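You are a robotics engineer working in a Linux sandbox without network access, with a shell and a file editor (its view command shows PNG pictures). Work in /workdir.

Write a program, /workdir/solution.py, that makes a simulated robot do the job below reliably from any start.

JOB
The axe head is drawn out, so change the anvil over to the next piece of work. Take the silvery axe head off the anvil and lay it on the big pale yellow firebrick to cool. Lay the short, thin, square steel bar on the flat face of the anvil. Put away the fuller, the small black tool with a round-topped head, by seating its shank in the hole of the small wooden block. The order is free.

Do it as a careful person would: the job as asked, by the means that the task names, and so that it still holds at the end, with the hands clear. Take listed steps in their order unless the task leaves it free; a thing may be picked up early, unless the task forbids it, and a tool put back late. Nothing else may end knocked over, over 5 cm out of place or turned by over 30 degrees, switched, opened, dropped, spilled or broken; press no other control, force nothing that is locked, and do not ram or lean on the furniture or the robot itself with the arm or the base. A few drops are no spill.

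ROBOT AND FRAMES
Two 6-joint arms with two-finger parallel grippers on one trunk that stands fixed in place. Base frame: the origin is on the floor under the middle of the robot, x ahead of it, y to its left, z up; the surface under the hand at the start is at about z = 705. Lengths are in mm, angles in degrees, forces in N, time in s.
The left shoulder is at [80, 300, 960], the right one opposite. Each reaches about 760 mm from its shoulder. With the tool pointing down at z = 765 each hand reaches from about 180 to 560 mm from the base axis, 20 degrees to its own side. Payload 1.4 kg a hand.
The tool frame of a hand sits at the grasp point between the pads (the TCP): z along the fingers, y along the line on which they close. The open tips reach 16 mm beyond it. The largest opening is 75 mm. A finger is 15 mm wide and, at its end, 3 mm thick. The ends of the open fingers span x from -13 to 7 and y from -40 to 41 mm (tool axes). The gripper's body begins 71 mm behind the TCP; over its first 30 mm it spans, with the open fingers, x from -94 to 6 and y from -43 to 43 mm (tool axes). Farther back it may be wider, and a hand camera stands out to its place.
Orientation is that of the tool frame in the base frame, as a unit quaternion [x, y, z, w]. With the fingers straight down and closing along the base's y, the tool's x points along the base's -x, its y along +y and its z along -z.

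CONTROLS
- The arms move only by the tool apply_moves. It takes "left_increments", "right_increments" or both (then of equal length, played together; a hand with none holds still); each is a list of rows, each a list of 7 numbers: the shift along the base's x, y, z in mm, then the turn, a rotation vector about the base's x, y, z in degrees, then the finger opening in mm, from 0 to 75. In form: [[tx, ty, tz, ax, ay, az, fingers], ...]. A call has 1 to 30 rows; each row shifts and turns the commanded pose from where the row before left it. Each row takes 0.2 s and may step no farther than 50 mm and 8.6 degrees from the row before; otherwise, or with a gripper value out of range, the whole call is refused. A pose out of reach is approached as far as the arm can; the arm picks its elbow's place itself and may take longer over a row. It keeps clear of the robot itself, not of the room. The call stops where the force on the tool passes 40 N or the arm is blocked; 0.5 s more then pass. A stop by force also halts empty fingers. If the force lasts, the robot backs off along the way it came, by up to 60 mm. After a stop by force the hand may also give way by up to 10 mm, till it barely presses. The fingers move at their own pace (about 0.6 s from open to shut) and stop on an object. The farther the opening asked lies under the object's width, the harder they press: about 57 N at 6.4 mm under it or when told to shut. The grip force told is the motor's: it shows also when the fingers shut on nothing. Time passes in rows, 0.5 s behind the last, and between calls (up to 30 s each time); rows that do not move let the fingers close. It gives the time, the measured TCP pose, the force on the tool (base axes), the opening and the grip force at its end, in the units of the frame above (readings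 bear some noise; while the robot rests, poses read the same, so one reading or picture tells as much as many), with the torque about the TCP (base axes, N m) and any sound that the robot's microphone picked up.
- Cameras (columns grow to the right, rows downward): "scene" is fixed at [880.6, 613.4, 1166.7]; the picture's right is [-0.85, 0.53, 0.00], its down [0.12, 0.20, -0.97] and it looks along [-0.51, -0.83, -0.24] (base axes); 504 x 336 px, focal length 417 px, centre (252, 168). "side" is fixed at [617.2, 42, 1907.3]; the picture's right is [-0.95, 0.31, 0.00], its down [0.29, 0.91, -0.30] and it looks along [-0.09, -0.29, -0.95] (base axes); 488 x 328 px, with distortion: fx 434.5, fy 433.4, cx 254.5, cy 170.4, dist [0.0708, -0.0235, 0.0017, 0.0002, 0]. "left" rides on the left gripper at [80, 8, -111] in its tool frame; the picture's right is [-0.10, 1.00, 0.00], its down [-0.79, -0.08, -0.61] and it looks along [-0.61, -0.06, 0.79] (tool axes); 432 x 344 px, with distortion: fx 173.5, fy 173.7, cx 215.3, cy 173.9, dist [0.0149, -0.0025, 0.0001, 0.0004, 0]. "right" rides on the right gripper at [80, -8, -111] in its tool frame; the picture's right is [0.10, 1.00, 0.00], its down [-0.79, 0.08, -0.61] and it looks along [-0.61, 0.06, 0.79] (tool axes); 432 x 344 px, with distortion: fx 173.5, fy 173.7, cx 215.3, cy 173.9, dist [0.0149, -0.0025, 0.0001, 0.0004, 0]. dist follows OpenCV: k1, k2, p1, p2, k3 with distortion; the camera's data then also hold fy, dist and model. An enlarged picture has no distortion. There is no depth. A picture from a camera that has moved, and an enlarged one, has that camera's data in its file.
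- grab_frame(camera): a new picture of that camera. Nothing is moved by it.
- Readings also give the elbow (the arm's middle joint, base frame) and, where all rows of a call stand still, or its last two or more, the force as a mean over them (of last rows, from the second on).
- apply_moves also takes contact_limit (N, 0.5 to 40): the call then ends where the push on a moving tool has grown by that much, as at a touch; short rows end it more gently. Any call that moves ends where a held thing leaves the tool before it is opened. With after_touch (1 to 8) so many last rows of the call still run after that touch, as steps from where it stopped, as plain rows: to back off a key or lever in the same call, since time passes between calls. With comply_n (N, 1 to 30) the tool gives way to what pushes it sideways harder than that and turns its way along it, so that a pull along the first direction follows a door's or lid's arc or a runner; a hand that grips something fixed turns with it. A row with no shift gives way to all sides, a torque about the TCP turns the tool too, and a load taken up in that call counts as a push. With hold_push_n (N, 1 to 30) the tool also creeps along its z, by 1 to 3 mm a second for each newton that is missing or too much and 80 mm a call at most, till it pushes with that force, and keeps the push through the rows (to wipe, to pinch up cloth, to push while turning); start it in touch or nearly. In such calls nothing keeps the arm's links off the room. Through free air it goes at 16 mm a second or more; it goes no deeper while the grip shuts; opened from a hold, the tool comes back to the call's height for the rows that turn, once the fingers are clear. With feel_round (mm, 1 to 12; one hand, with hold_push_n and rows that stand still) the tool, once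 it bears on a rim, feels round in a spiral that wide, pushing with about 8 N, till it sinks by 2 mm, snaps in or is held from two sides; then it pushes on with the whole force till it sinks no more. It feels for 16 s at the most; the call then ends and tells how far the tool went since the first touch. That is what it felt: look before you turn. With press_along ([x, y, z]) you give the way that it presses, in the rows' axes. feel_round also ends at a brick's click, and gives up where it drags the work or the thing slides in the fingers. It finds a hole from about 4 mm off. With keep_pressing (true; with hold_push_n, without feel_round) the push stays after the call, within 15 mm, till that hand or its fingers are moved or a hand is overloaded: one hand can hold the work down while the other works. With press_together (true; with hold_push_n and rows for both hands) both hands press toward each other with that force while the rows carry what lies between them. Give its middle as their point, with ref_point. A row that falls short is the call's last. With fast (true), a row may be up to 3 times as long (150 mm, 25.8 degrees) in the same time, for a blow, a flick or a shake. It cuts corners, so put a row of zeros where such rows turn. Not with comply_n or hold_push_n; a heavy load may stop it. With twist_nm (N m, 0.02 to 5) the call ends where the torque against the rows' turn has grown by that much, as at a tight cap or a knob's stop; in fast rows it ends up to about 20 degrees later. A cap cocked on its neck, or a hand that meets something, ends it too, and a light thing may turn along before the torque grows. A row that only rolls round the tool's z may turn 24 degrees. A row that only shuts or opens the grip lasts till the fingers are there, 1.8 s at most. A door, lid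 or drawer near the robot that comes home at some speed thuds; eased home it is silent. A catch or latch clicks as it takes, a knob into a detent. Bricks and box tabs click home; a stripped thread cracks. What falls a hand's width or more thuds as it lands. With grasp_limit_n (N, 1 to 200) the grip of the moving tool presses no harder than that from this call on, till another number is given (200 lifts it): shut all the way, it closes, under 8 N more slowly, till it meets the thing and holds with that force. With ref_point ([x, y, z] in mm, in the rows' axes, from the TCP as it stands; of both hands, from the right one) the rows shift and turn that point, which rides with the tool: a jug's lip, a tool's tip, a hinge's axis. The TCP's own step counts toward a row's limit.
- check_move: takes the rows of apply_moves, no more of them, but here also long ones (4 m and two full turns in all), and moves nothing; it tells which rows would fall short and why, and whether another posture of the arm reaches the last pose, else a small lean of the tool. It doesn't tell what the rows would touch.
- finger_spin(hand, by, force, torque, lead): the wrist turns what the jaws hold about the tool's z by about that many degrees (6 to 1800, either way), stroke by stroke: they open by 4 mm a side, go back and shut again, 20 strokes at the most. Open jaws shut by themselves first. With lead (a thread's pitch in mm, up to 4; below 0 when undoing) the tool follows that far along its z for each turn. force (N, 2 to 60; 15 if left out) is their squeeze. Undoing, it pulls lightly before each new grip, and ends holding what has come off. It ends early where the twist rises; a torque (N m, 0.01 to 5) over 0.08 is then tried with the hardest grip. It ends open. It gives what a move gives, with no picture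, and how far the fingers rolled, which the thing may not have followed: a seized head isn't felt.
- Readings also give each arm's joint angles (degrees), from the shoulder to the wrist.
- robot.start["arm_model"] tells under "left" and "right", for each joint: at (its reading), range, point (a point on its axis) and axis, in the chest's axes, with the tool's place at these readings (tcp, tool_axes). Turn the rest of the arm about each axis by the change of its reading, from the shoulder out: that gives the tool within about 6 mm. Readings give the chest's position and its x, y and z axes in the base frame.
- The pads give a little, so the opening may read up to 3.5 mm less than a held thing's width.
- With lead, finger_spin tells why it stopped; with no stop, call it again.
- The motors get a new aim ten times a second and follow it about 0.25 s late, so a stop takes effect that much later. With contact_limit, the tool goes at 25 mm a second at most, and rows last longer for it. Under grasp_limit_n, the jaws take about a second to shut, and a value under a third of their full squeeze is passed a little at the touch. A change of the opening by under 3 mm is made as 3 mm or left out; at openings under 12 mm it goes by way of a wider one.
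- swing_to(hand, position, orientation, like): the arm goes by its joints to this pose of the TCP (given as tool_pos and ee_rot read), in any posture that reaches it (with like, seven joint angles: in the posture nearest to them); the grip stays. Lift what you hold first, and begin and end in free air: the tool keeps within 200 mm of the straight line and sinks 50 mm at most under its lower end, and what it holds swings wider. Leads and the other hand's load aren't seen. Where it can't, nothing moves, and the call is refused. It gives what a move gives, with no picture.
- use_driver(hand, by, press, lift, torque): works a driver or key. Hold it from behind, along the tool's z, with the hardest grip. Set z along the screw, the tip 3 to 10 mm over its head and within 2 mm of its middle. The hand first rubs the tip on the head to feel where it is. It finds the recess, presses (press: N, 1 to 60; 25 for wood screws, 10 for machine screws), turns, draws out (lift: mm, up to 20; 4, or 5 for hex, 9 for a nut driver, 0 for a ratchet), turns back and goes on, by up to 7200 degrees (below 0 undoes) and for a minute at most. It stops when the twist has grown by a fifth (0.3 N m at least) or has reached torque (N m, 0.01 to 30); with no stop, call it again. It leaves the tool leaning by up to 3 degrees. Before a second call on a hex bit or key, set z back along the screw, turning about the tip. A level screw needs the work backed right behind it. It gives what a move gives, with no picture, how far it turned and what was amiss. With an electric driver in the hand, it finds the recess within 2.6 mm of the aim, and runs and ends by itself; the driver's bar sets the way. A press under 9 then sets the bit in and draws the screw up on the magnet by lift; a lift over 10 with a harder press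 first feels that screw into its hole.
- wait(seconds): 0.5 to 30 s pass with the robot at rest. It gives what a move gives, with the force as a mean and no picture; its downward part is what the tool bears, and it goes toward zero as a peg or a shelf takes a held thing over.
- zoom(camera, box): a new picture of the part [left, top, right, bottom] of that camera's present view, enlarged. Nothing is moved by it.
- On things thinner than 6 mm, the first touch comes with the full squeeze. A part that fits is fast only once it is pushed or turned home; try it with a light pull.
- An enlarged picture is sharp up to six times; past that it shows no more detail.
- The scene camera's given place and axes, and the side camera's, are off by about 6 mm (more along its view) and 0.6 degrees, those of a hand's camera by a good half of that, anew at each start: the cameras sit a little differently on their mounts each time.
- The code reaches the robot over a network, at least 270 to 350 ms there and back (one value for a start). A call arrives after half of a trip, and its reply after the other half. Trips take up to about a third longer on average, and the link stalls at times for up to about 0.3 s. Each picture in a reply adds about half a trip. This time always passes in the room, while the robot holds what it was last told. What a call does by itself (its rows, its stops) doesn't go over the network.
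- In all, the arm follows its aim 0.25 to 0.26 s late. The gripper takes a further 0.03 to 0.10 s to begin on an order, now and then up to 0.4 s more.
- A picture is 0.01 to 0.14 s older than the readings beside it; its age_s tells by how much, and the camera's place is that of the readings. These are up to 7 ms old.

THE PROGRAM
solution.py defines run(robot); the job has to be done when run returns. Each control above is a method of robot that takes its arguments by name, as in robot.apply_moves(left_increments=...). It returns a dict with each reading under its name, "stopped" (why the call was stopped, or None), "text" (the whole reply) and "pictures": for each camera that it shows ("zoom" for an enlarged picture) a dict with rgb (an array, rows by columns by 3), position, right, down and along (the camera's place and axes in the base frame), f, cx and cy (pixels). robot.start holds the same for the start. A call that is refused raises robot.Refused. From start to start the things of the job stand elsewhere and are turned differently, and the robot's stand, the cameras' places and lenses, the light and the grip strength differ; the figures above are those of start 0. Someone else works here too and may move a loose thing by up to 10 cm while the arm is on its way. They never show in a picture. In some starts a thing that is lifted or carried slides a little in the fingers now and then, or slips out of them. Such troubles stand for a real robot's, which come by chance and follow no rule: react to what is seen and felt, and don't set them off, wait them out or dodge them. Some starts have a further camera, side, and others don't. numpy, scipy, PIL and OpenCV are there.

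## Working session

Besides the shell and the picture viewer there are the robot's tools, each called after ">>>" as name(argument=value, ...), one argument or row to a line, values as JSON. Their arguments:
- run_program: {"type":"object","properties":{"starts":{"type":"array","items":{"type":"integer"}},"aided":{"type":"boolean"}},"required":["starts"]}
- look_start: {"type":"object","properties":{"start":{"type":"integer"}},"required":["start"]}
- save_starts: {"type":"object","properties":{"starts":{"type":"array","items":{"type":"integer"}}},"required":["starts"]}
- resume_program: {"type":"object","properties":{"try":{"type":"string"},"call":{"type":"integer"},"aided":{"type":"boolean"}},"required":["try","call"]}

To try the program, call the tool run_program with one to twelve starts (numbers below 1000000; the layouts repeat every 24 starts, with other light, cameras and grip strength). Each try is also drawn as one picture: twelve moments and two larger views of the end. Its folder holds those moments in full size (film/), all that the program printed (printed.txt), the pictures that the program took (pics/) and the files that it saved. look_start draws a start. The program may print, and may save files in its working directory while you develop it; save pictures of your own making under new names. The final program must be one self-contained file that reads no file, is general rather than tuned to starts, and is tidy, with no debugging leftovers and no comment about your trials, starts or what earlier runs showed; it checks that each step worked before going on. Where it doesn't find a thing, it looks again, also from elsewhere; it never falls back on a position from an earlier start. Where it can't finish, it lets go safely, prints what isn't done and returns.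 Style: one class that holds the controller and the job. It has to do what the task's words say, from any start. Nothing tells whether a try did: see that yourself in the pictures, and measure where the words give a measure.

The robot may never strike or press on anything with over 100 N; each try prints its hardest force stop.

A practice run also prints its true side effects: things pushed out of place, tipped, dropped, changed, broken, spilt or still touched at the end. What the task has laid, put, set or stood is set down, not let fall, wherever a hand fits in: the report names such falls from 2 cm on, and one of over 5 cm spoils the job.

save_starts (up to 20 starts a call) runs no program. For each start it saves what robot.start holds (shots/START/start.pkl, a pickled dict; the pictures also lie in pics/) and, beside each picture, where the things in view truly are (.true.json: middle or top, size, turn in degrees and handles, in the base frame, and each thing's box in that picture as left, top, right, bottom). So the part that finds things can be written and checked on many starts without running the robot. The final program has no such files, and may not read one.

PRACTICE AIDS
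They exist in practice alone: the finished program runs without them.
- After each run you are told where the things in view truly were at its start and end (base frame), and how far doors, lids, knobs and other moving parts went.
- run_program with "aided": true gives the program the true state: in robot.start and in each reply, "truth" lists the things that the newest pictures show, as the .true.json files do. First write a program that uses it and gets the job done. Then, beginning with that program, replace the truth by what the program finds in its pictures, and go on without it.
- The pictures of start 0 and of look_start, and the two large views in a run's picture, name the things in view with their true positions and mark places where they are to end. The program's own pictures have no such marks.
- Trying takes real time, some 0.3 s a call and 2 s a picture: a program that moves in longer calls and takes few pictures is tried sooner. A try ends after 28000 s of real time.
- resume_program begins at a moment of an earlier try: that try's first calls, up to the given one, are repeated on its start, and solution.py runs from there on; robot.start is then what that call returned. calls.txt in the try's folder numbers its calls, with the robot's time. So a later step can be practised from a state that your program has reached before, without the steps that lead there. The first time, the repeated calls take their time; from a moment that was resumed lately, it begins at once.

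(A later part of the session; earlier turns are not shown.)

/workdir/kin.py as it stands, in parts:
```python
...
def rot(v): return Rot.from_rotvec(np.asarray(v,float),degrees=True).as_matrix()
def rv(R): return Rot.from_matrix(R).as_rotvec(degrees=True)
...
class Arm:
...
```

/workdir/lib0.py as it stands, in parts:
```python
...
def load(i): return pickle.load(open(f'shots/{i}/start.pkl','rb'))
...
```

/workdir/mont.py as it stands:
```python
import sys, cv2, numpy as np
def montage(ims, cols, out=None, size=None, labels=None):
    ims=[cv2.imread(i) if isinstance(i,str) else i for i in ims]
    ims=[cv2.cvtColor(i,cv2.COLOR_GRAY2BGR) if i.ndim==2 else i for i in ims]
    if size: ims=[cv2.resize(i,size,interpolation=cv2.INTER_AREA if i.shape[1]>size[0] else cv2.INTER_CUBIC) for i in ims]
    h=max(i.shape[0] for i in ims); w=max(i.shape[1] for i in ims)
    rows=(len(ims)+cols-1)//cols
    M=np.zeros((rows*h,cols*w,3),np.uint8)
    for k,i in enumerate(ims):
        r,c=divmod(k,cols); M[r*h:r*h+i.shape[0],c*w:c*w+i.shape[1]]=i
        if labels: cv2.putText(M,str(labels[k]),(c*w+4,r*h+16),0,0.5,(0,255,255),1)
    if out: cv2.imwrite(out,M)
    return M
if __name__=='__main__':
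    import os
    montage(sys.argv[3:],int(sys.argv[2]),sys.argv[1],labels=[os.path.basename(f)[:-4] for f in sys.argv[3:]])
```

>>> run_program(
  starts=[1,5],
  aided=true,
)

```text
start 1: the program ran to its end; ended at 84 s after 67 calls; force stops 0; side effects: none; picture: runs/005_start1/film.png
truly, at the start (base frame, mm): axe head forging middle [712.0, -335.0, 926.0], turned -169.0 degrees; yellow firebrick middle [495.0, -141.0, 737.0], turned -135.0 degrees; short square bar middle [580.0, -453.0, 711.0], turned -45.0 degrees; anvil face top [682.0, -331.0, 920.0], turned -79.0 degrees; bottom fuller middle [537.0, 85.0, 740.0], turned -90.0 degrees; hole in the wooden block top [460.0, -389.0, 714.0], turned -135.0 degrees; lid middle [385.0, -470.0, 781.0], turned -135.0 degrees; borax tub middle [385.0, -470.0, 744.0], turned -135.0 degrees; cross-pein hammer middle [665.0, 396.0, 721.0], turned -135.0 degrees; oil tin lid middle [477.0, -598.0, 910.0], turned -135.0 degrees; quench oil tin middle [477.0, -598.0, 800.0], turned -135.0 degrees; ball-pein hammer middle [154.0, -115.0, 717.0], turned -135.0 degrees; forge door middle [166.0, -661.0, 887.0], turned to 0.0 degrees (shut 0.0, open 100.0)
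truly, at the end (base frame, mm): axe head forging middle [712.0, -335.0, 926.0], turned -169.0 degrees; yellow firebrick middle [495.0, -141.0, 737.0], turned -135.0 degrees; short square bar middle [580.0, -453.0, 711.0], turned -45.0 degrees; anvil face top [682.0, -331.0, 920.0], turned -79.0 degrees; bottom fuller middle [554.0, 189.0, 729.0], turned 67.0 degrees; hole in the wooden block top [460.0, -389.0, 714.0], turned -135.0 degrees; lid middle [385.0, -470.0, 781.0], turned -135.0 degrees; borax tub middle [385.0, -470.0, 744.0], turned -135.0 degrees; cross-pein hammer middle [665.0, 396.0, 721.0], turned -135.0 degrees; oil tin lid middle [477.0, -598.0, 910.0], turned -135.0 degrees; quench oil tin middle [477.0, -598.0, 800.0], turned -135.0 degrees; forge door middle [166.0, -661.0, 887.0], turned to 0.0 degrees (shut 0.0, open 100.0); ball-pein hammer middle [154.0, -115.0, 717.0], turned -135.0 degrees
truly, parts that move: forge door turns from 0 (shut) to 100 (open) degrees: 0 at the start, 0 to 0 on the way, 0 at the end
000. ] err [-0.3 -0.4 -0.2] [ 0.2 -0.1 -0.1] q [-30.2  23.3  71.8  84.9  89.8   0. ] F [-3.3, 2.6, -2.6] gap 74.9 0.1 t 21.2 
go [ 495.  -502.9 1100. ] err [-2.5  0.9  1. ] [ 0.9  0.5 -0.3] q [-25.2  29.8  42.9  70.1  89.6   0.4] F [-4.9, 1.7, -4.7] gap 74.9 0.1 t 24.0 
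go [ 538.2 -341.8 1100. ] err [1.8 1.3 1.6] [ 0.1 -0.6 -0.2] q [-4.8 28.9 45.  67.5 90.2  0.3] F [-0.3, -0.3, 0.8] gap 74.9 0.1 t 27.1 
go [ 511.1 -135.8 1100. ] err [ 1.4 -1.9 -0.1] [ 0.1 -0.4 -0.3] q [19.7 28.4 46.1 67.1 90.1 -0.1] F [-5.1, -2.2, -4.6] gap 74.9 0.1 t 30.4 
go [ 458.5 -334.9 1040. ] err [ 0.5  1.8 -7.6] [-0.4  1.2  0.3] q [  1.4  17.5  73.7  70.1  92.5 -54.3] F [4.2, 1.0, 3.2] gap 74.9 0.1 t 34.0 
go [ 458.5 -334.9 1040. ] err [ 0.8 -1.3 -0.9] [-0.3  1.6  0.3] q [-10.9  18.6  70.5  72.6  88.5  53.9] F [0.7, 0.6, -0.9] gap 74.9 0.1 t 39.1 
go [ 582. -350. 1046.] err [-3.7  0.1  6.8] [ 1.  -0.3 -0.3] q [ -9.   27.8  62.   46.8  75.4 -13.6] F [-3.2, 2.1, -0.6] gap 74.9 0.0 t 43.1 
go [ 642. -350. 1001.] err [ 2.9 -1.9  5.1] [-0.6 -0.6  0.2] q [ -8.9  32.   74.6  16.5  73.5 -11.4] F [-1.3, 0.6, 0.9] gap 74.9 0.0 t 45.8 
go [ 440. -300. 1000.] err [ 2.4  0.1 -9. ] [0.6 0.6 0. ] q [-0.3  6.6 97.2 46.7 89.3  0. ] F [2.1, -0.7, 0.3] gap 74.9 0.0 t 50.4 
go [427.  35. 870.] err [-2.4  0.5  4.4] [ 0.5 -0.4 -0.1] q [44.  39.9 75.6 40.9 99.8 22.1] F [0.4, 0.5, 0.6] gap 74.9 0.1 t 53.7 
go [487.  85. 820.] err [-0.7 -2.  -0.2] [-0.5  0.6  0.3] q [ 47.7  56.   63.9  29.5 119.5  39. ] F [-3.5, -6.0, 1.3] gap 74.9 0.1 t 56.6 
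go [ 440. -300.  950.] err [-0.7  2.2 -9.5] [-0.2  0.2 -0.7] q [  0.5  10.9 102.5  41.8  90.7   1.1] F [-0.5, 0.2, -1.3] gap 74.9 0.0 t 61.1 
go [ 410. -339.  904.] err [0.4 1.1 7.9] [ 0.  -0.8  0.7] q [-7.6 18.4 97.7 55.  95.8 36.3] F [-2.7, 0.4, -0.6] gap 74.9 0.1 t 63.6 
go [ 430. -359.  834.] err [ 1.5 -2.1  1.8] [ 0.6 -0.4 -0.8] q [ -1.9  14.6 128.7   5.3 115.9  36.8] F [-2.2, -0.1, 3.1] gap 74.9 0.1 t 66.7 
go [ 530. -403.  831.] err [-1.3  2.7  0.7] [-0.6 -0.3  0.3] q [ -9.2  38.5  88.6  29.  106.4  31.9] F [-4.9, 2.3, 0.1] gap 74.9 0.0 t 69.6 
go [ 404.7 -360.8  950. ] err [ 4.1 -2.3 -5.5] [-0.5  0.6 -0.2] q [-10.   10.1 101.5  49.   90.6   0. ] F [4.2, -0.3, 0.8] gap 74.9 0.1 t 72.9 
[ 408.8 -363.1  944.4] [-10.   10.1 101.5  49.   90.6   0. ]
[ 408.7 -363.1  944.4] [-10.   10.  101.5  49.   90.6   0. ]
[ 408.6 -363.1  944.3] [-10.   10.  101.5  49.   90.6   0. ]
[ 406.7 -362.5  943.4] 49.9 0.0
[ 406.3 -362.3  943.2] 25.0 0.2
[ 406.2 -362.3  943.2] 0.0 42.0

start 5: the program ran to its end; ended at 80 s after 67 calls; force stops 0; side effects: none; picture: runs/005_start5/film.png
truly, at the start (base frame, mm): axe head forging middle [748.0, -370.0, 926.0], turned -169.0 degrees; yellow firebrick middle [530.0, -177.0, 737.0], turned -135.0 degrees; short square bar middle [615.0, -488.0, 711.0], turned -45.0 degrees; anvil face top [717.0, -366.0, 920.0], turned -79.0 degrees; bottom fuller middle [573.0, 49.0, 740.0], turned -90.0 degrees; hole in the wooden block top [495.0, -424.0, 714.0], turned -135.0 degrees; lid middle [421.0, -506.0, 781.0], turned -135.0 degrees; borax tub middle [421.0, -506.0, 744.0], turned -135.0 degrees; cross-pein hammer middle [700.0, 361.0, 721.0], turned -135.0 degrees; ball-pein hammer middle [189.0, -150.0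, 717.0], turned -135.0 degrees; oil tin lid middle [513.0, -633.0, 910.0], turned -135.0 degrees; quench oil tin middle [513.0, -633.0, 800.0], turned -135.0 degrees; forge door middle [202.0, -696.0, 887.0], turned to 0.0 degrees (shut 0.0, open 100.0)
truly, at the end (base frame, mm): axe head forging middle [748.0, -370.0, 926.0], turned -169.0 degrees; yellow firebrick middle [530.0, -177.0, 737.0], turned -135.0 degrees; short square bar middle [615.0, -488.0, 711.0], turned -45.0 degrees; anvil face top [717.0, -366.0, 920.0], turned -79.0 degrees; bottom fuller middle [573.0, 49.0, 740.0], turned -90.0 degrees; hole in the wooden block top [495.0, -424.0, 714.0], turned -135.0 degrees; lid middle [421.0, -506.0, 781.0], turned -135.0 degrees; borax tub middle [421.0, -506.0, 744.0], turned -135.0 degrees; cross-pein hammer middle [700.0, 361.0, 721.0], turned -135.0 degrees; oil tin lid middle [513.0, -633.0, 910.0], turned -135.0 degrees; quench oil tin middle [513.0, -633.0, 800.0], turned -135.0 degrees; forge door middle [202.0, -696.0, 887.0], turned to 0.0 degrees (shut 0.0, open 100.0); ball-pein hammer middle [189.0, -150.0, 717.0], turned -135.0 degrees
truly, parts that move: forge door turns from 0 (shut) to 100 (open) degrees: 0 at the start, 0 to 0 on the way, 0 at the end
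95.  -502.9 1100. ] err [-4.2 -1.2 -1.5] [ 0.5  0.5 -0.2] q [-25.5  28.5  45.9  68.2  89.6  -0.2] F [2.3, -1.0, 3.1] gap 75.0 0.1 t 23.1 
go [ 538.2 -341.8 1100. ] err [3.4 1.4 1.8] [ 0.3 -0.7  0.3] q [-4.9 29.3 44.3 67.7 89.6  0.1] F [-4.7, -0.9, -3.9] gap 75.0 0.0 t 26.0 
go [ 511.1 -135.8 1100. ] err [-0.7  1.2  0.9] [ 0.1 -0.  -0. ] q [20.2 29.  44.6 68.3 90.1  0.1] F [-6.1, -2.0, -4.9] gap 75.0 0.0 t 29.1 
go [ 458.5 -334.9 1040. ] err [ 3.2  2.  -8.9] [-0.3  0.8 -0.2] q [  1.4  17.9  73.5  69.5  92.6 -53.9] F [5.0, 1.6, 2.4] gap 75.0 0.0 t 32.5 
go [ 458.5 -334.9 1040. ] err [-1.2 -2.5  0. ] [-1.   1.2  0.6] q [-10.9  17.7  71.5  71.9  89.   53.6] F [3.6, 0.5, 1.2] gap 75.0 0.0 t 37.5 
go [ 618. -385. 1046.] err [-2.3  1.2  8. ] [ 0.9 -0.3 -0.5] q [-12.2  43.1  36.5  57.4  73.5 -15.9] F [-7.0, 2.3, -3.1] gap 75.0 0.1 t 41.4 
go [ 678. -385. 1001.] err [ 0.6 -2.6  5.2] [-0.4 -0.1  0.3] q [-12.3  43.6  55.2  25.4  70.3 -13.3] F [0.9, -0.4, 1.7] gap 75.0 0.0 t 43.9 
go [ 440. -300. 1000.] err [ 3.7  1.9 -9.6] [0.9 0.6 0.2] q [-0.1  6.9 97.  46.6 89.   0.1] F [4.5, -0.4, 1.6] gap 75.0 0.1 t 48.4 
go [463.  -1. 870.] err [-1.2 -1.4  3.9] [ 0.3 -0.5 -0.3] q [37.6 40.5 74.9 40.1 97.5 16.3] F [-4.5, -5.0, -0.7] gap 75.0 0.0 t 51.4 
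go [523.  49. 820.] err [-1.4 -2.7  0.2] [-0.2  0.8  0.2] q [ 42.   55.3  65.5  26.3 116.3  34. ] F [-7.5, -8.7, 1.1] gap 75.0 0.0 t 54.1 
go [ 440. -300.  950.] err [ -2.2   4.5 -11.6] [-0.8  0.5 -0.6] q [  1.2  10.9 102.9  41.7  91.5   1.3] F [0.2, 0.1, -2.0] gap 75.0 0.0 t 58.2 
go [ 445. -374.  904.] err [2.  1.5 9.2] [-0.2 -1.3  0.9] q [-11.8  26.9  85.4  57.8  95.3  32. ] F [-3.5, 0.8, -1.1] gap 75.0 0.1 t 60.6 
go [ 465. -394.  834.] err [ 1.6 -2.6 -1.9] [ 1.   0.3 -0.9] q [ -7.4  22.1 119.2   5.9 112.9  31.8] F [3.2, -0.6, -0.3] gap 75.0 0.0 t 63.6 
go [ 565. -438.  831.] err [-0.6  0.9  4.1] [-1.1 -0.6  0.1] q [-12.6  47.   73.1  34.8 105.3  28.8] F [-7.3, 2.1, -1.0] gap 75.0 0.1 t 66.3 
go [ 404.7 -360.8  950. ] err [ 1.8 -4.1 -5.5] [-0.2  0.5 -0.6] q [-1.050e+01  9.500e+00  1.021e+02  4.870e+01  9.040e+01  1.000e-01] F [3.5, -0.7, -0.2] gap 75.0 0.0 t 69.7 
[ 406.5 -364.9  944.5] [-1.040e+01  9.500e+00  1.022e+02  4.870e+01  9.040e+01  1.000e-01]
[ 406.4 -364.8  944.5] [-1.040e+01  9.500e+00  1.022e+02  4.870e+01  9.040e+01  1.000e-01]
[ 406.4 -364.8  944.5] [-1.040e+01  9.500e+00  1.022e+02  4.870e+01  9.040e+01  1.000e-01]
[ 405.6 -364.1  944. ] 50.1 0.0
[ 405.5 -363.8  943.9] 24.9 0.0
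[ 405.4 -363.7  943.9] 0.0 45.3
```

```bash
cd /workdir; ls runs/005_start1; python3 -c "
import pickle,cv2
from mont import montage
L=pickle.load(open('runs/005_start1/log.pkl','rb'))['log']
for i,p in enumerate(L): t=p['truth']['bottom fuller']; print(i,p['tag'],p['read']['time_s'],t['centre'],t['yaw'],t['tilt'],t['size'],t['foot_top_z']) if i==0 or t!=L[i-1]['truth']['bottom fuller'] else 0
S=[p for p in L if p['box'] is None and p['cam']=='right']
montage([p['rgb'][...,::-1] for p in S[:12]],4,'pics/a.png',labels=[p['tag'] for p in S])
S=L[-19:]
S=[p for p in S if p['cam']=='right'][:16]
montage([p['rgb'][...,::-1] for p in S],4,'pics/b.png',labels=[p['tag'] for p in S])
"
```

```text
calls.txt
film
film.png
log.pkl
pics
printed.txt
solution.py
0 s20_-40 4.2 [537.0, 85.0, 740.0] -90.0 0 [40.0, 44.0, 70.0] [705.0, 775.0]
27 ful2 56.6 [554.0, 189.0, 729.0] 67.0 121 [40.0, 44.0, 70.0] [694.0, 764.0]
```

View /workdir/pics/a.png

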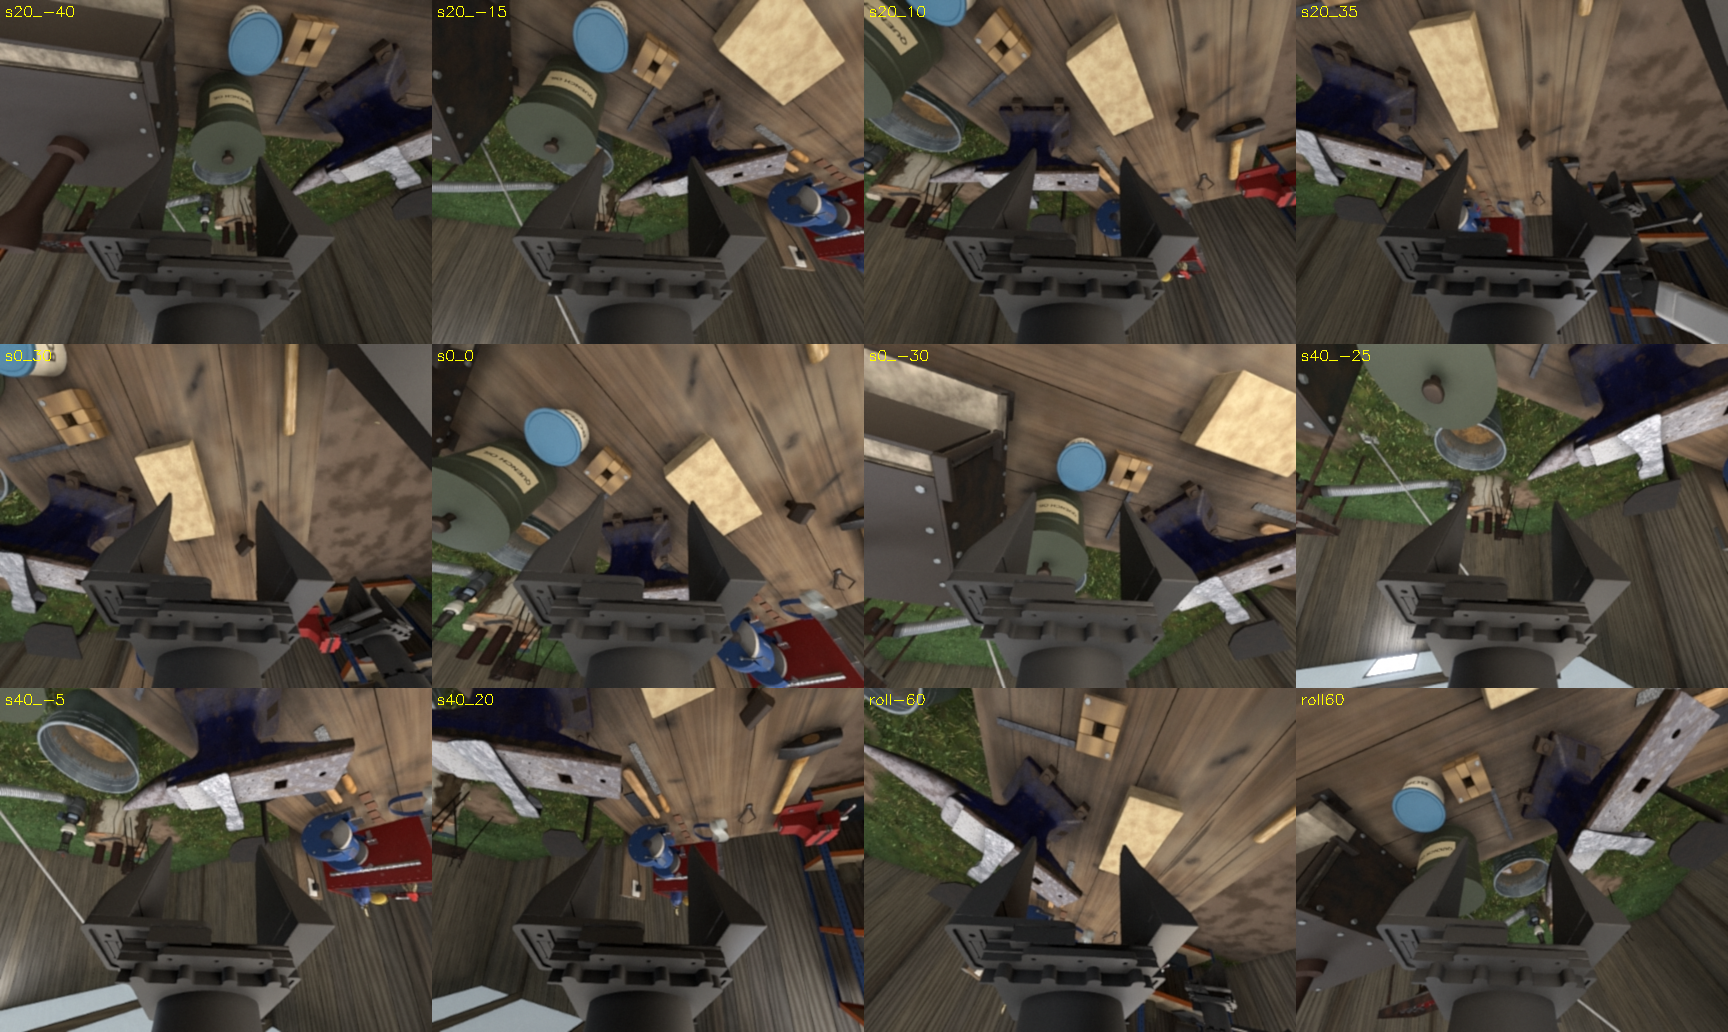

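View /workdir/pics/b.png

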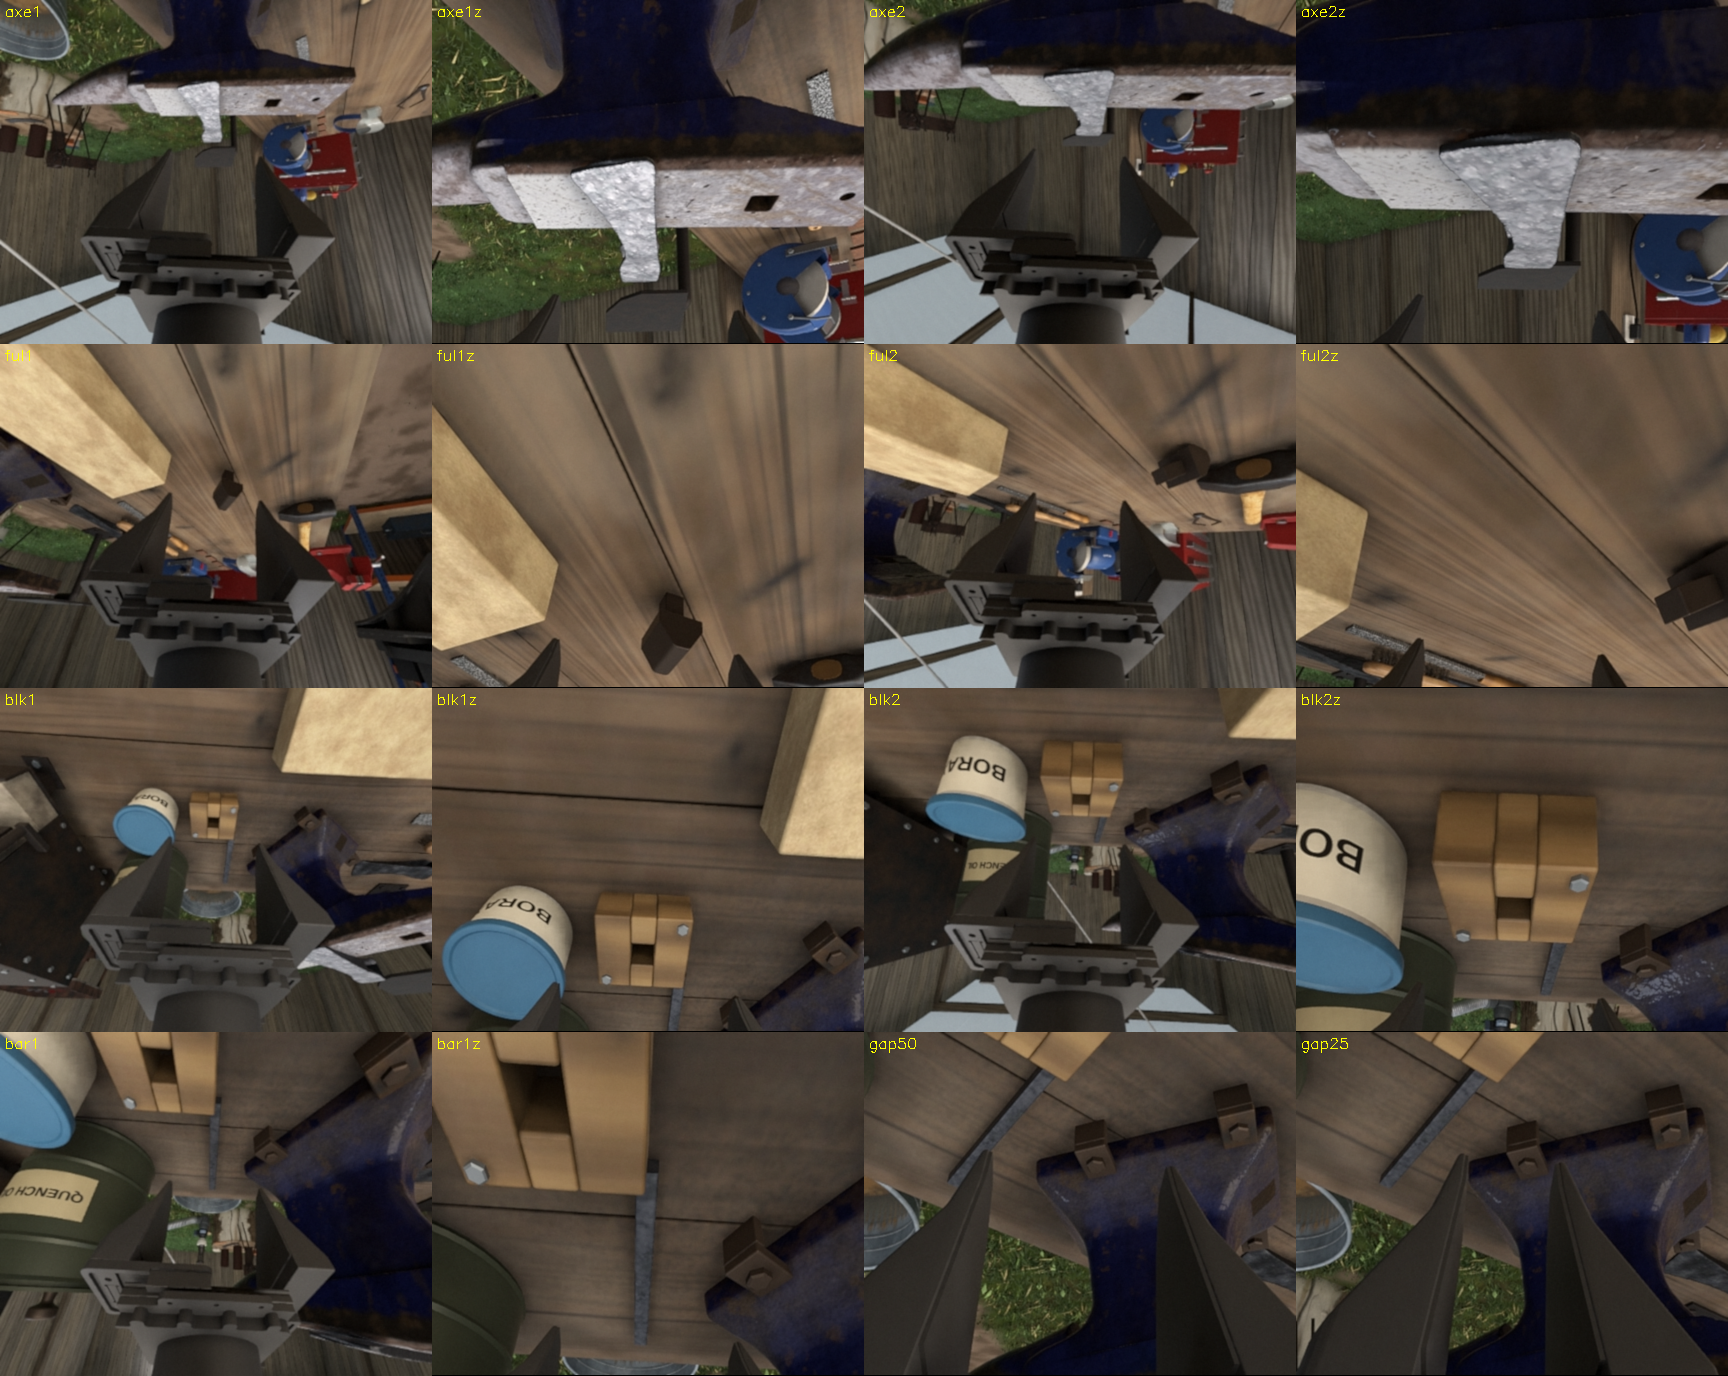

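View /workdir/runs/005_start1/film.png

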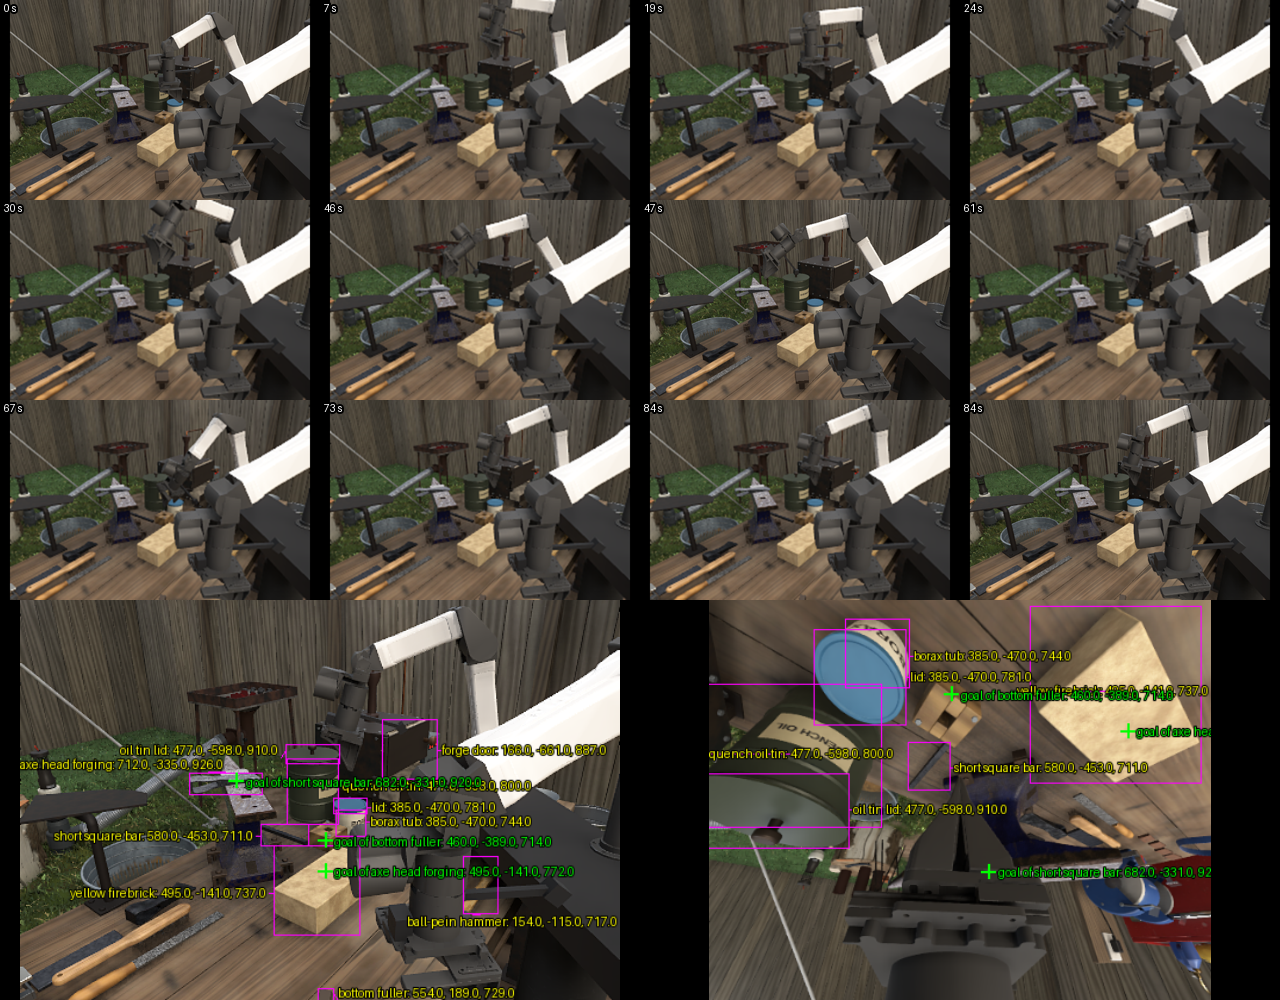

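```bash
cd /workdir; sed -n 38,50p runs/005_start1/calls.txt; ls runs/005_start1/film
```

```text
38 46.7 s zoom
39 47.2 s grab_frame
40 47.7 s grab_frame
41 50.4 s apply_moves
42 53.7 s apply_moves
43 54.1 s grab_frame
44 54.6 s zoom
45 56.6 s apply_moves
46 57.0 s grab_frame
47 57.5 s zoom
48 61.1 s apply_moves
49 63.6 s apply_moves
50 63.9 s grab_frame
00_0s.png
01_7s.png
02_19s.png
03_24s.png
04_30s.png
05_46s.png
06_47s.png
07_61s.png
08_67s.png
09_73s.png
10_84s.png
11_84s.png
```

```bash
cd /workdir; cat > geo.py <<'E'
import numpy as np, cv2, pickle
from kin import *
from scipy.spatial import ConvexHull
class View:
    "undistorted pinhole view; R columns = right, down, along"
    def __init__(s,p):
        s.f=float(p['f']); s.c=np.array([p['cx'],p['cy']],float); img=p['rgb']
        s.R=Rot.from_matrix(np.c_[p['right'],p['down'],p['along']]).as_matrix(); s.t=np.array(p['position'],float)
        if p.get('dist') is not None:
            K=np.array([[s.f,0,s.c[0]],[0,p.get('fy',s.f),s.c[1]],[0,0,1]]); Kn=K.copy(); Kn[1,1]=s.f
            m=cv2.initUndistortRectifyMap(K,np.array(p['dist'],float),None,Kn,img.shape[1::-1],cv2.CV_32FC1)
            img=cv2.remap(img,*m,cv2.INTER_CUBIC,borderMode=cv2.BORDER_REPLICATE)
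        s.img=img; s.p=p; s.R0=s.R.copy(); s.t0=s.t.copy()
    def proj(s,X):
        Y=(np.asarray(X,float)-s.t)@s.R
        return s.f*Y[...,:2]/np.maximum(Y[...,2:],1e-3)+s.c
    def ray(s,uv):
        uv=np.asarray(uv,float); d=np.concatenate([(uv-s.c)/s.f,np.ones(uv.shape[:-1]+(1,))],-1)@s.R.T
        return d
    def onz(s,uv,z):
        d=s.ray(uv); return s.t+d*((z-s.t[2])/d[...,2:])
def boxv(sx,sy,z0,z1,cx=0,cy=0): return np.array([[cx+a*sx/2,cy+b*sy/2,z] for a in(-1,1) for b in(-1,1) for z in(z0,z1)],float)
BE=[(0,1),(2,3),(4,5),(6,7),(0,2),(1,3),(4,6),(5,7),(0,4),(1,5),(2,6),(3,7)]
def drawbox(im,v,c,size,yaw,k=1,col=(0,255,0)):
    X=boxv(size[0],size[1],-size[2]/2,size[2]/2)@rot([0,0,yaw]).T+c
    if ((X-v.t)@v.R)[:,2].min()<10: return
    u=(v.proj(X)+0.5)*k-0.5
    for a,b in BE: cv2.line(im,tuple(np.int32(u[a]*16)),tuple(np.int32(u[b]*16)),col,1,cv2.LINE_AA,4)
E
python3 -c "
from geo import *
from mont import montage
ims=[]
for run in ('005_start1','005_start5'):
  L=pickle.load(open(f'runs/{run}/log.pkl','rb'))['log']
  for p in L:
    if p['tag'] in ('s20_-15','s0_0','roll-60','roll60','axe2','blk2'):
        v=View(p); im=v.img[...,::-1].copy(); T=p['truth']
        for n in ('yellow firebrick','short square bar','bottom fuller','axe head forging','lid'):
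            drawbox(im,v,T[n]['centre'],T[n]['size'],T[n]['yaw'])
        t=T['anvil face']; drawbox(im,v,t['top'],t['size']+[0],t['yaw'],col=(0,0,255))
        t=T['hole in the wooden block']; drawbox(im,v,np.array(t['top'])+[0,0,18],t['size']+[36],t['yaw'],col=(0,0,255))
        ims.append(im[:260])
montage(ims,3,'pics/a.png')
"
```

```text
(no output)
```

View /workdir/pics/a.png

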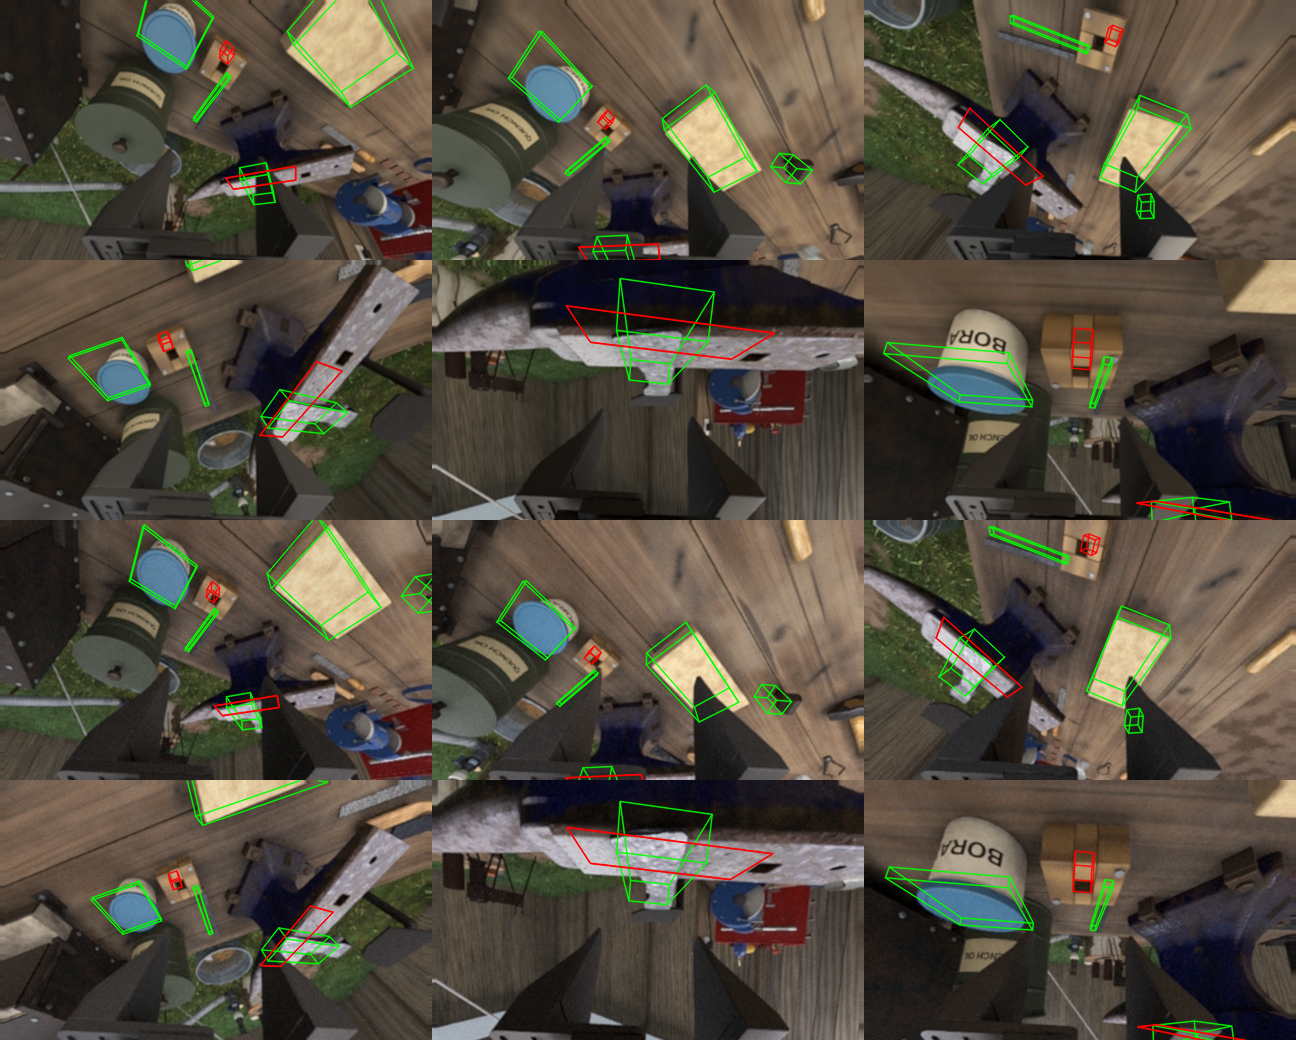

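```bash
cd /workdir; cat > sfm.py <<'E'
from geo import *
from scipy.optimize import least_squares
from scipy.sparse import lil_matrix
import sys, itertools
def gripmask(v):
    h,w=v.img.shape[:2]; yy,xx=np.mgrid[:h,:w]; x=(xx-v.c[0])/v.f*173.5+215.3; y=(yy-v.c[1])/v.f*173.5+173.9
    poly=np.array([[172,135],[180,215],[245,215],[245,140],[275,145],[350,235],[320,344],[105,344],[65,235],[150,150]],np.float32)
    m=np.zeros((344,432),np.uint8); cv2.fillPoly(m,[poly.astype(np.int32)],255)
    return 255-cv2.remap(m,x.astype(np.float32),y.astype(np.float32),cv2.INTER_NEAREST)
def feats(v):
    g=cv2.cvtColor(v.img,cv2.COLOR_RGB2GRAY); g=np.uint8(255*(g/255.)**0.6)
    m=gripmask(v) if v.p['cam']=='right' else None
    k,d=cv2.SIFT_create(contrastThreshold=0.008,edgeThreshold=8,enable_precise_upscale=True).detectAndCompute(g,m)
    d=np.sqrt(d/d.sum(1,keepdims=True))
    v.uv=np.array([a.pt for a in k]); v.d=d
def run(name):
    D=pickle.load(open(f'runs/{name}/log.pkl','rb')); L=[p for p in D['log'] if p['cam']=='right' and not p['tag'].startswith('gap')]
    V=[View(p) for p in L]; st=[]; 
    for v in V:
        feats(v)
        if not st or st[-1].p['read']['time_s']!=v.p['read']['time_s']: st.append(v)
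        v.k=len(st)-1
    M=[]
    for a,b in itertools.combinations(range(len(V)),2):
        A,B=V[a],V[b]
        if A.k==B.k: continue
        ra=A.ray(A.uv); rb=B.ray(B.uv); ra/=np.linalg.norm(ra,axis=1)[:,None]; rb/=np.linalg.norm(rb,axis=1)[:,None]
        S=A.d@B.d.T; j=S.argmax(1); s2=np.sort(S,1)[:,-2:]; dd=np.sqrt(np.maximum(2-2*s2,1e-9))
        ok=(dd[:,1]<0.78*dd[:,0])&(S.argmax(0)[j]==np.arange(len(j)))
        i=np.nonzero(ok)[0]; j=j[i]
        t=B.t-A.t; t/=np.linalg.norm(t); n=np.cross(ra[i],t); n/=np.linalg.norm(n,axis=1)[:,None]
        ok=np.abs((n*rb[j]).sum(1))<0.13; i,j=i[ok],j[ok]
        if len(i)<14: continue
        E,m=cv2.findEssentialMat((A.uv[i]-A.c)/A.f,(B.uv[j]-B.c)/B.f,np.eye(3),cv2.USAC_MAGSAC,0.999,1.0/min(A.f,B.f))
        if m is None or m.sum()<12: continue
        m=m.ravel()>0
        M+= [(a,x,b,y) for x,y in zip(i[m],j[m])]
    print('matches',len(M))
    M=np.array(M); ka=np.array([V[a].k for a in M[:,0]]); kb=np.array([V[a].k for a in M[:,2]])
    def nr(v,i): d=np.r_[(v.uv[i]-v.c)/v.f,1]; return d/np.linalg.norm(d)
    da=np.array([nr(V[a],x) for a,x in M[:,:2]]); db=np.array([nr(V[a],x) for a,x in M[:,2:]])
    R0=np.array([v.R for v in st]); t0=np.array([v.t for v in st]); n=len(st)
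    def poses(x):
        x=x.reshape(n,6); return R0@rot(x[:,:3]),t0+np.einsum('nij,nj->ni',R0,x[:,3:])
    def epi(x):
        R,t=poses(x); a=np.einsum('nij,nj->ni',R[ka],da); b=np.einsum('nij,nj->ni',R[kb],db); T=t[kb]-t[ka]; T/=np.linalg.norm(T,axis=1)[:,None]
        na=np.cross(a,T); nb=np.cross(b,T)
        return (na*b).sum(1)/np.sqrt((na**2).sum(1)+(nb**2).sum(1)+1e-9)*250
    x=np.zeros(n*6); pr=np.tile([1/4,1/4,1/4,1/10,1/10,1/10],n)*0.4
    for sc in (10,5,3,2,1,0.7,0.5,0.5,0.5):
        for it in range(3):
            e=epi(x); w=1/(1+(e/sc)**2)/max(sc,0.5)*0.5
            J=np.array([(epi(x+1e-3*np.eye(n*6)[k])-e)/1e-3 for k in range(n*6)]).T
            Hh=(J*w[:,None]**2).T@J+np.diag(pr**2); x=x-np.linalg.solve(Hh,J.T@(w**2*e)+pr**2*x)
    e=epi(x); print('inl',np.mean(abs(e)<1),np.median(abs(e)))
    R,t=poses(x)
    np.set_printoptions(precision=1,suppress=True,linewidth=170)
    for k,v in enumerate(st):
        rd=v.p['read']; Rt=Rot.from_quat(rd['right_ee_rot']).as_matrix(); pt=np.array(rd['right_tool_pos'])
        dR=R[k]@R0[k].T; ptrue=dR@(pt-t0[k])+t[k]
        print(v.p['tag'].ljust(8),int(((ka==k)|(kb==k))[abs(e)<1].sum()),'rot(tool)',Rt.T@rv(dR),'rot(base)',rv(dR),'tcp',ptrue-pt,np.array(rd['right_joint angles'])[Arm.J])
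    pickle.dump(dict(da=da,db=db,ka=ka,kb=kb,e=e,R=R,t=t,st=[v.p for v in st],start=D['start']),open(f'runs/{name}/sfm.pkl','wb'))
if __name__=='__main__':
    for n in sys.argv[1:]: run(n)
E
time python3 sfm.py 005_start1 005_start5
```

```text
matches 7833
inl 0.9403804417209243 0.19609850441554316
s20_-40  490 rot(tool) [-1.8  1.6  2.8] rot(base) [ 3.1 -0.5 -2. ] tcp [ 5.1  2.8 -3.6] [-39.8  11.5  69.8  78.1  90.3  -0.3]
s20_-15  1516 rot(tool) [-0.6  1.   2.6] rot(base) [ 1.7  0.6 -2.2] tcp [-2.7 -0.4 -0.7] [-15.2  11.3  70.8  77.5  90.    0.5]
s20_10   1966 rot(tool) [0.6 1.1 2.1] rot(base) [-0.   1.2 -2.2] tcp [-8.2 -6.9 -0.6] [ 9.7 11.6 70.9 77.3 89.7 -0.2]
s20_35   1113 rot(tool) [1.7 1.8 1.7] rot(base) [-1.9  0.8 -2.2] tcp [-10.7 -13.8  -4.5] [34.9 12.5 69.5 78.3 89.9  0. ]
s0_30    602 rot(tool) [2.1 1.4 2. ] rot(base) [-2.5  0.2 -2. ] tcp [ -4.8 -11.    1.4] [30.4 23.5 71.2 85.1 89.9 -0.2]
s0_0     899 rot(tool) [0.6 0.6 2.1] rot(base) [-0.6  0.6 -2.1] tcp [-0.4 -3.6  3.7] [-0.1 23.2 72.1 84.5 90.4 -0.4]
s0_-30   623 rot(tool) [-0.9  0.8  2. ] rot(base) [ 1.2  0.3 -2. ] tcp [ 6.9 -0.1  2.1] [-30.2  23.3  71.8  84.9  89.8   0. ]
s40_-25  675 rot(tool) [-1.3  1.5  3.3] rot(base) [ 3.4  0.  -1.8] tcp [ 2.   2.7 -2.4] [-25.2  29.8  42.9  70.1  89.6   0.4]
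s40_-5   1417 rot(tool) [-0.6  1.3  2.6] rot(base) [ 2.2  1.1 -1.7] tcp [-3.9  0.8 -1.3] [-4.8 28.9 45.  67.5 90.2  0.3]
s40_20   591 rot(tool) [0.5 1.5 1.8] rot(base) [ 0.2  1.7 -1.7] tcp [-10.1  -4.5  -3.1] [19.7 28.4 46.1 67.1 90.1 -0.1]
roll-60  653 rot(tool) [-1.   0.7  1.9] rot(base) [ 0.6  1.2 -1.9] tcp [-3.7 -5.3 -0.8] [  1.4  17.5  73.7  70.1  92.5 -54.3]
roll60   708 rot(tool) [0.8 0.8 2.2] rot(base) [ 1.1  1.  -2. ] tcp [1.7 1.9 1.3] [-10.9  18.6  70.5  72.6  88.5  53.9]
axe1     1348 rot(tool) [-1.1  1.4  3. ] rot(base) [ 2.6  2.  -1.3] tcp [-1.4  2.5 -2.6] [ -9.   27.8  62.   46.8  75.4 -13.6]
axe2     439 rot(tool) [-1.1  1.4  3.4] rot(base) [ 3.2  2.  -0.9] tcp [ 3.   1.6 -5.1] [ -8.9  32.   74.6  16.5  73.5 -11.4]
ful1     230 rot(tool) [2.5 1.1 1. ] rot(base) [-2.1  0.4 -2. ] tcp [ -3.5 -12.2  -9.2] [44.  39.9 75.6 40.9 99.8 22.1]
ful2     32 rot(tool) [ 3.2 -1.5 -0.2] rot(base) [-2.5 -1.5 -2. ] tcp [ -6.8 -12.3  -2.6] [ 47.7  56.   63.9  29.5 119.5  39. ]
blk1     836 rot(tool) [0.4 0.6 1.9] rot(base) [ 0.4  0.5 -1.9] tcp [ 4.7 -0.   0.5] [-7.6 18.4 97.7 55.  95.8 36.3]
blk2     244 rot(tool) [-0.1  0.3  2.1] rot(base) [ 1.2 -0.8 -1.5] tcp [ 7.8 -1.4 -7.4] [ -1.9  14.6 128.7   5.3 115.9  36.8]
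bar1     350 rot(tool) [-0.   0.8  1.9] rot(base) [ 1.2 -0.1 -1.7] tcp [10.7  5.2 -0.4] [ -9.2  38.5  88.6  29.  106.4  31.9]
matches 4367
inl 0.8877948248225326 0.2617613845152113
s20_-40  318 rot(tool) [-0.1  1.5  2. ] rot(base) [ 1.6  0.7 -1.9] tcp [ 1.7 -6.2 -6. ] [-39.8  10.8  70.6  77.4  90.6  -0.2]
s20_-15  842 rot(tool) [0.6 1.2 1.9] rot(base) [ 0.4  1.1 -1.9] tcp [-0.6 -4.3 -2.4] [-15.5  12.1  70.   77.9  89.4   0.1]
s20_10   1051 rot(tool) [1.1 0.8 1.7] rot(base) [-0.6  0.7 -1.9] tcp [-4.5 -4.4 -2.4] [ 9.9 11.8 70.7 77.5 89.6  0. ]
s20_35   469 rot(tool) [1.9 1.  1.3] rot(base) [-1.7  0.1 -1.9] tcp [-7.6 -4.  -3.1] [35.  11.7 70.1 78.2 89.9 -0.1]
s0_30    313 rot(tool) [1.7 0.3 0.8] rot(base) [-1.6 -0.6 -0.9] tcp [-8.  -8.8 -1.6] [30.3 23.7 71.  84.7 90.1  0. ]
s0_0     470 rot(tool) [1.3 0.4 1.3] rot(base) [-1.3  0.4 -1.3] tcp [-2.8 -4.6 -4.4] [-0.2 23.9 71.7 85.  90.6  0. ]
s0_-30   318 rot(tool) [0.8 1.2 1.4] rot(base) [-0.2  1.4 -1.4] tcp [ 1.2 -4.  -4. ] [-30.   23.4  71.1  85.6  90.1  -0.2]
s40_-25  314 rot(tool) [0.  1.5 2.5] rot(base) [ 2.   0.7 -2. ] tcp [ 3.1 -5.3 -3.3] [-25.5  28.5  45.9  68.2  89.6  -0.2]
s40_-5   673 rot(tool) [0.4 1.3 2.1] rot(base) [ 1.1  1.2 -1.9] tcp [ 0.2 -1.7 -0.3] [-4.9 29.3 44.3 67.7 89.6  0.1]
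s40_20   311 rot(tool) [0.9 1.3 1.7] rot(base) [-0.1  1.3 -1.9] tcp [-4.1 -0.2  0.6] [20.2 29.  44.6 68.3 90.1  0.1]
roll-60  444 rot(tool) [-0.3  1.4  1.5] rot(base) [-0.4  1.  -1.8] tcp [-4.8  3.3 -2.1] [  1.4  17.9  73.5  69.5  92.6 -53.9]
roll60   411 rot(tool) [1.  0.2 1.6] rot(base) [ 0.3  0.9 -1.6] tcp [-3.5 -6.9 -5.3] [-10.9  17.7  71.5  71.9  89.   53.6]
axe1     641 rot(tool) [-0.1  1.7  2.6] rot(base) [ 1.6  2.  -1.7] tcp [ 2.7  5.8 -0.4] [-12.2  43.1  36.5  57.4  73.5 -15.9]
axe2     190 rot(tool) [-0.3  1.6  3.2] rot(base) [ 2.5  2.1 -1.5] tcp [4.6 6.1 0.4] [-12.3  43.6  55.2  25.4  70.3 -13.3]
ful1     128 rot(tool) [1.6 0.9 1.2] rot(base) [-1.2  0.5 -1.8] tcp [-2.7 -4.4 -2.2] [37.6 40.5 74.9 40.1 97.5 16.3]
ful2     22 rot(tool) [0.6 0.4 0.8] rot(base) [ 0.1  0.4 -1. ] tcp [ 0.2 -4.4 -2.8] [ 42.   55.3  65.5  26.3 116.3  34. ]
blk1     559 rot(tool) [0.7 0.5 1.4] rot(base) [ 0.1  0.7 -1.5] tcp [-0.8 -4.7 -3.8] [-11.8  26.9  85.4  57.8  95.3  32. ]
blk2     100 rot(tool) [0.9 1.3 1.2] rot(base) [ 1.   0.9 -1.5] tcp [ 2.9 -7.5  3.8] [ -7.4  22.1 119.2   5.9 112.9  31.8]
bar1     180 rot(tool) [0.3 1.3 1.5] rot(base) [ 1.2  0.5 -1.4] tcp [ 4.3 -2.  -2. ] [-12.6  47.   73.1  34.8 105.3  28.8]
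real	0m32.142s
user	0m55.547s
sys	0m1.708s
```

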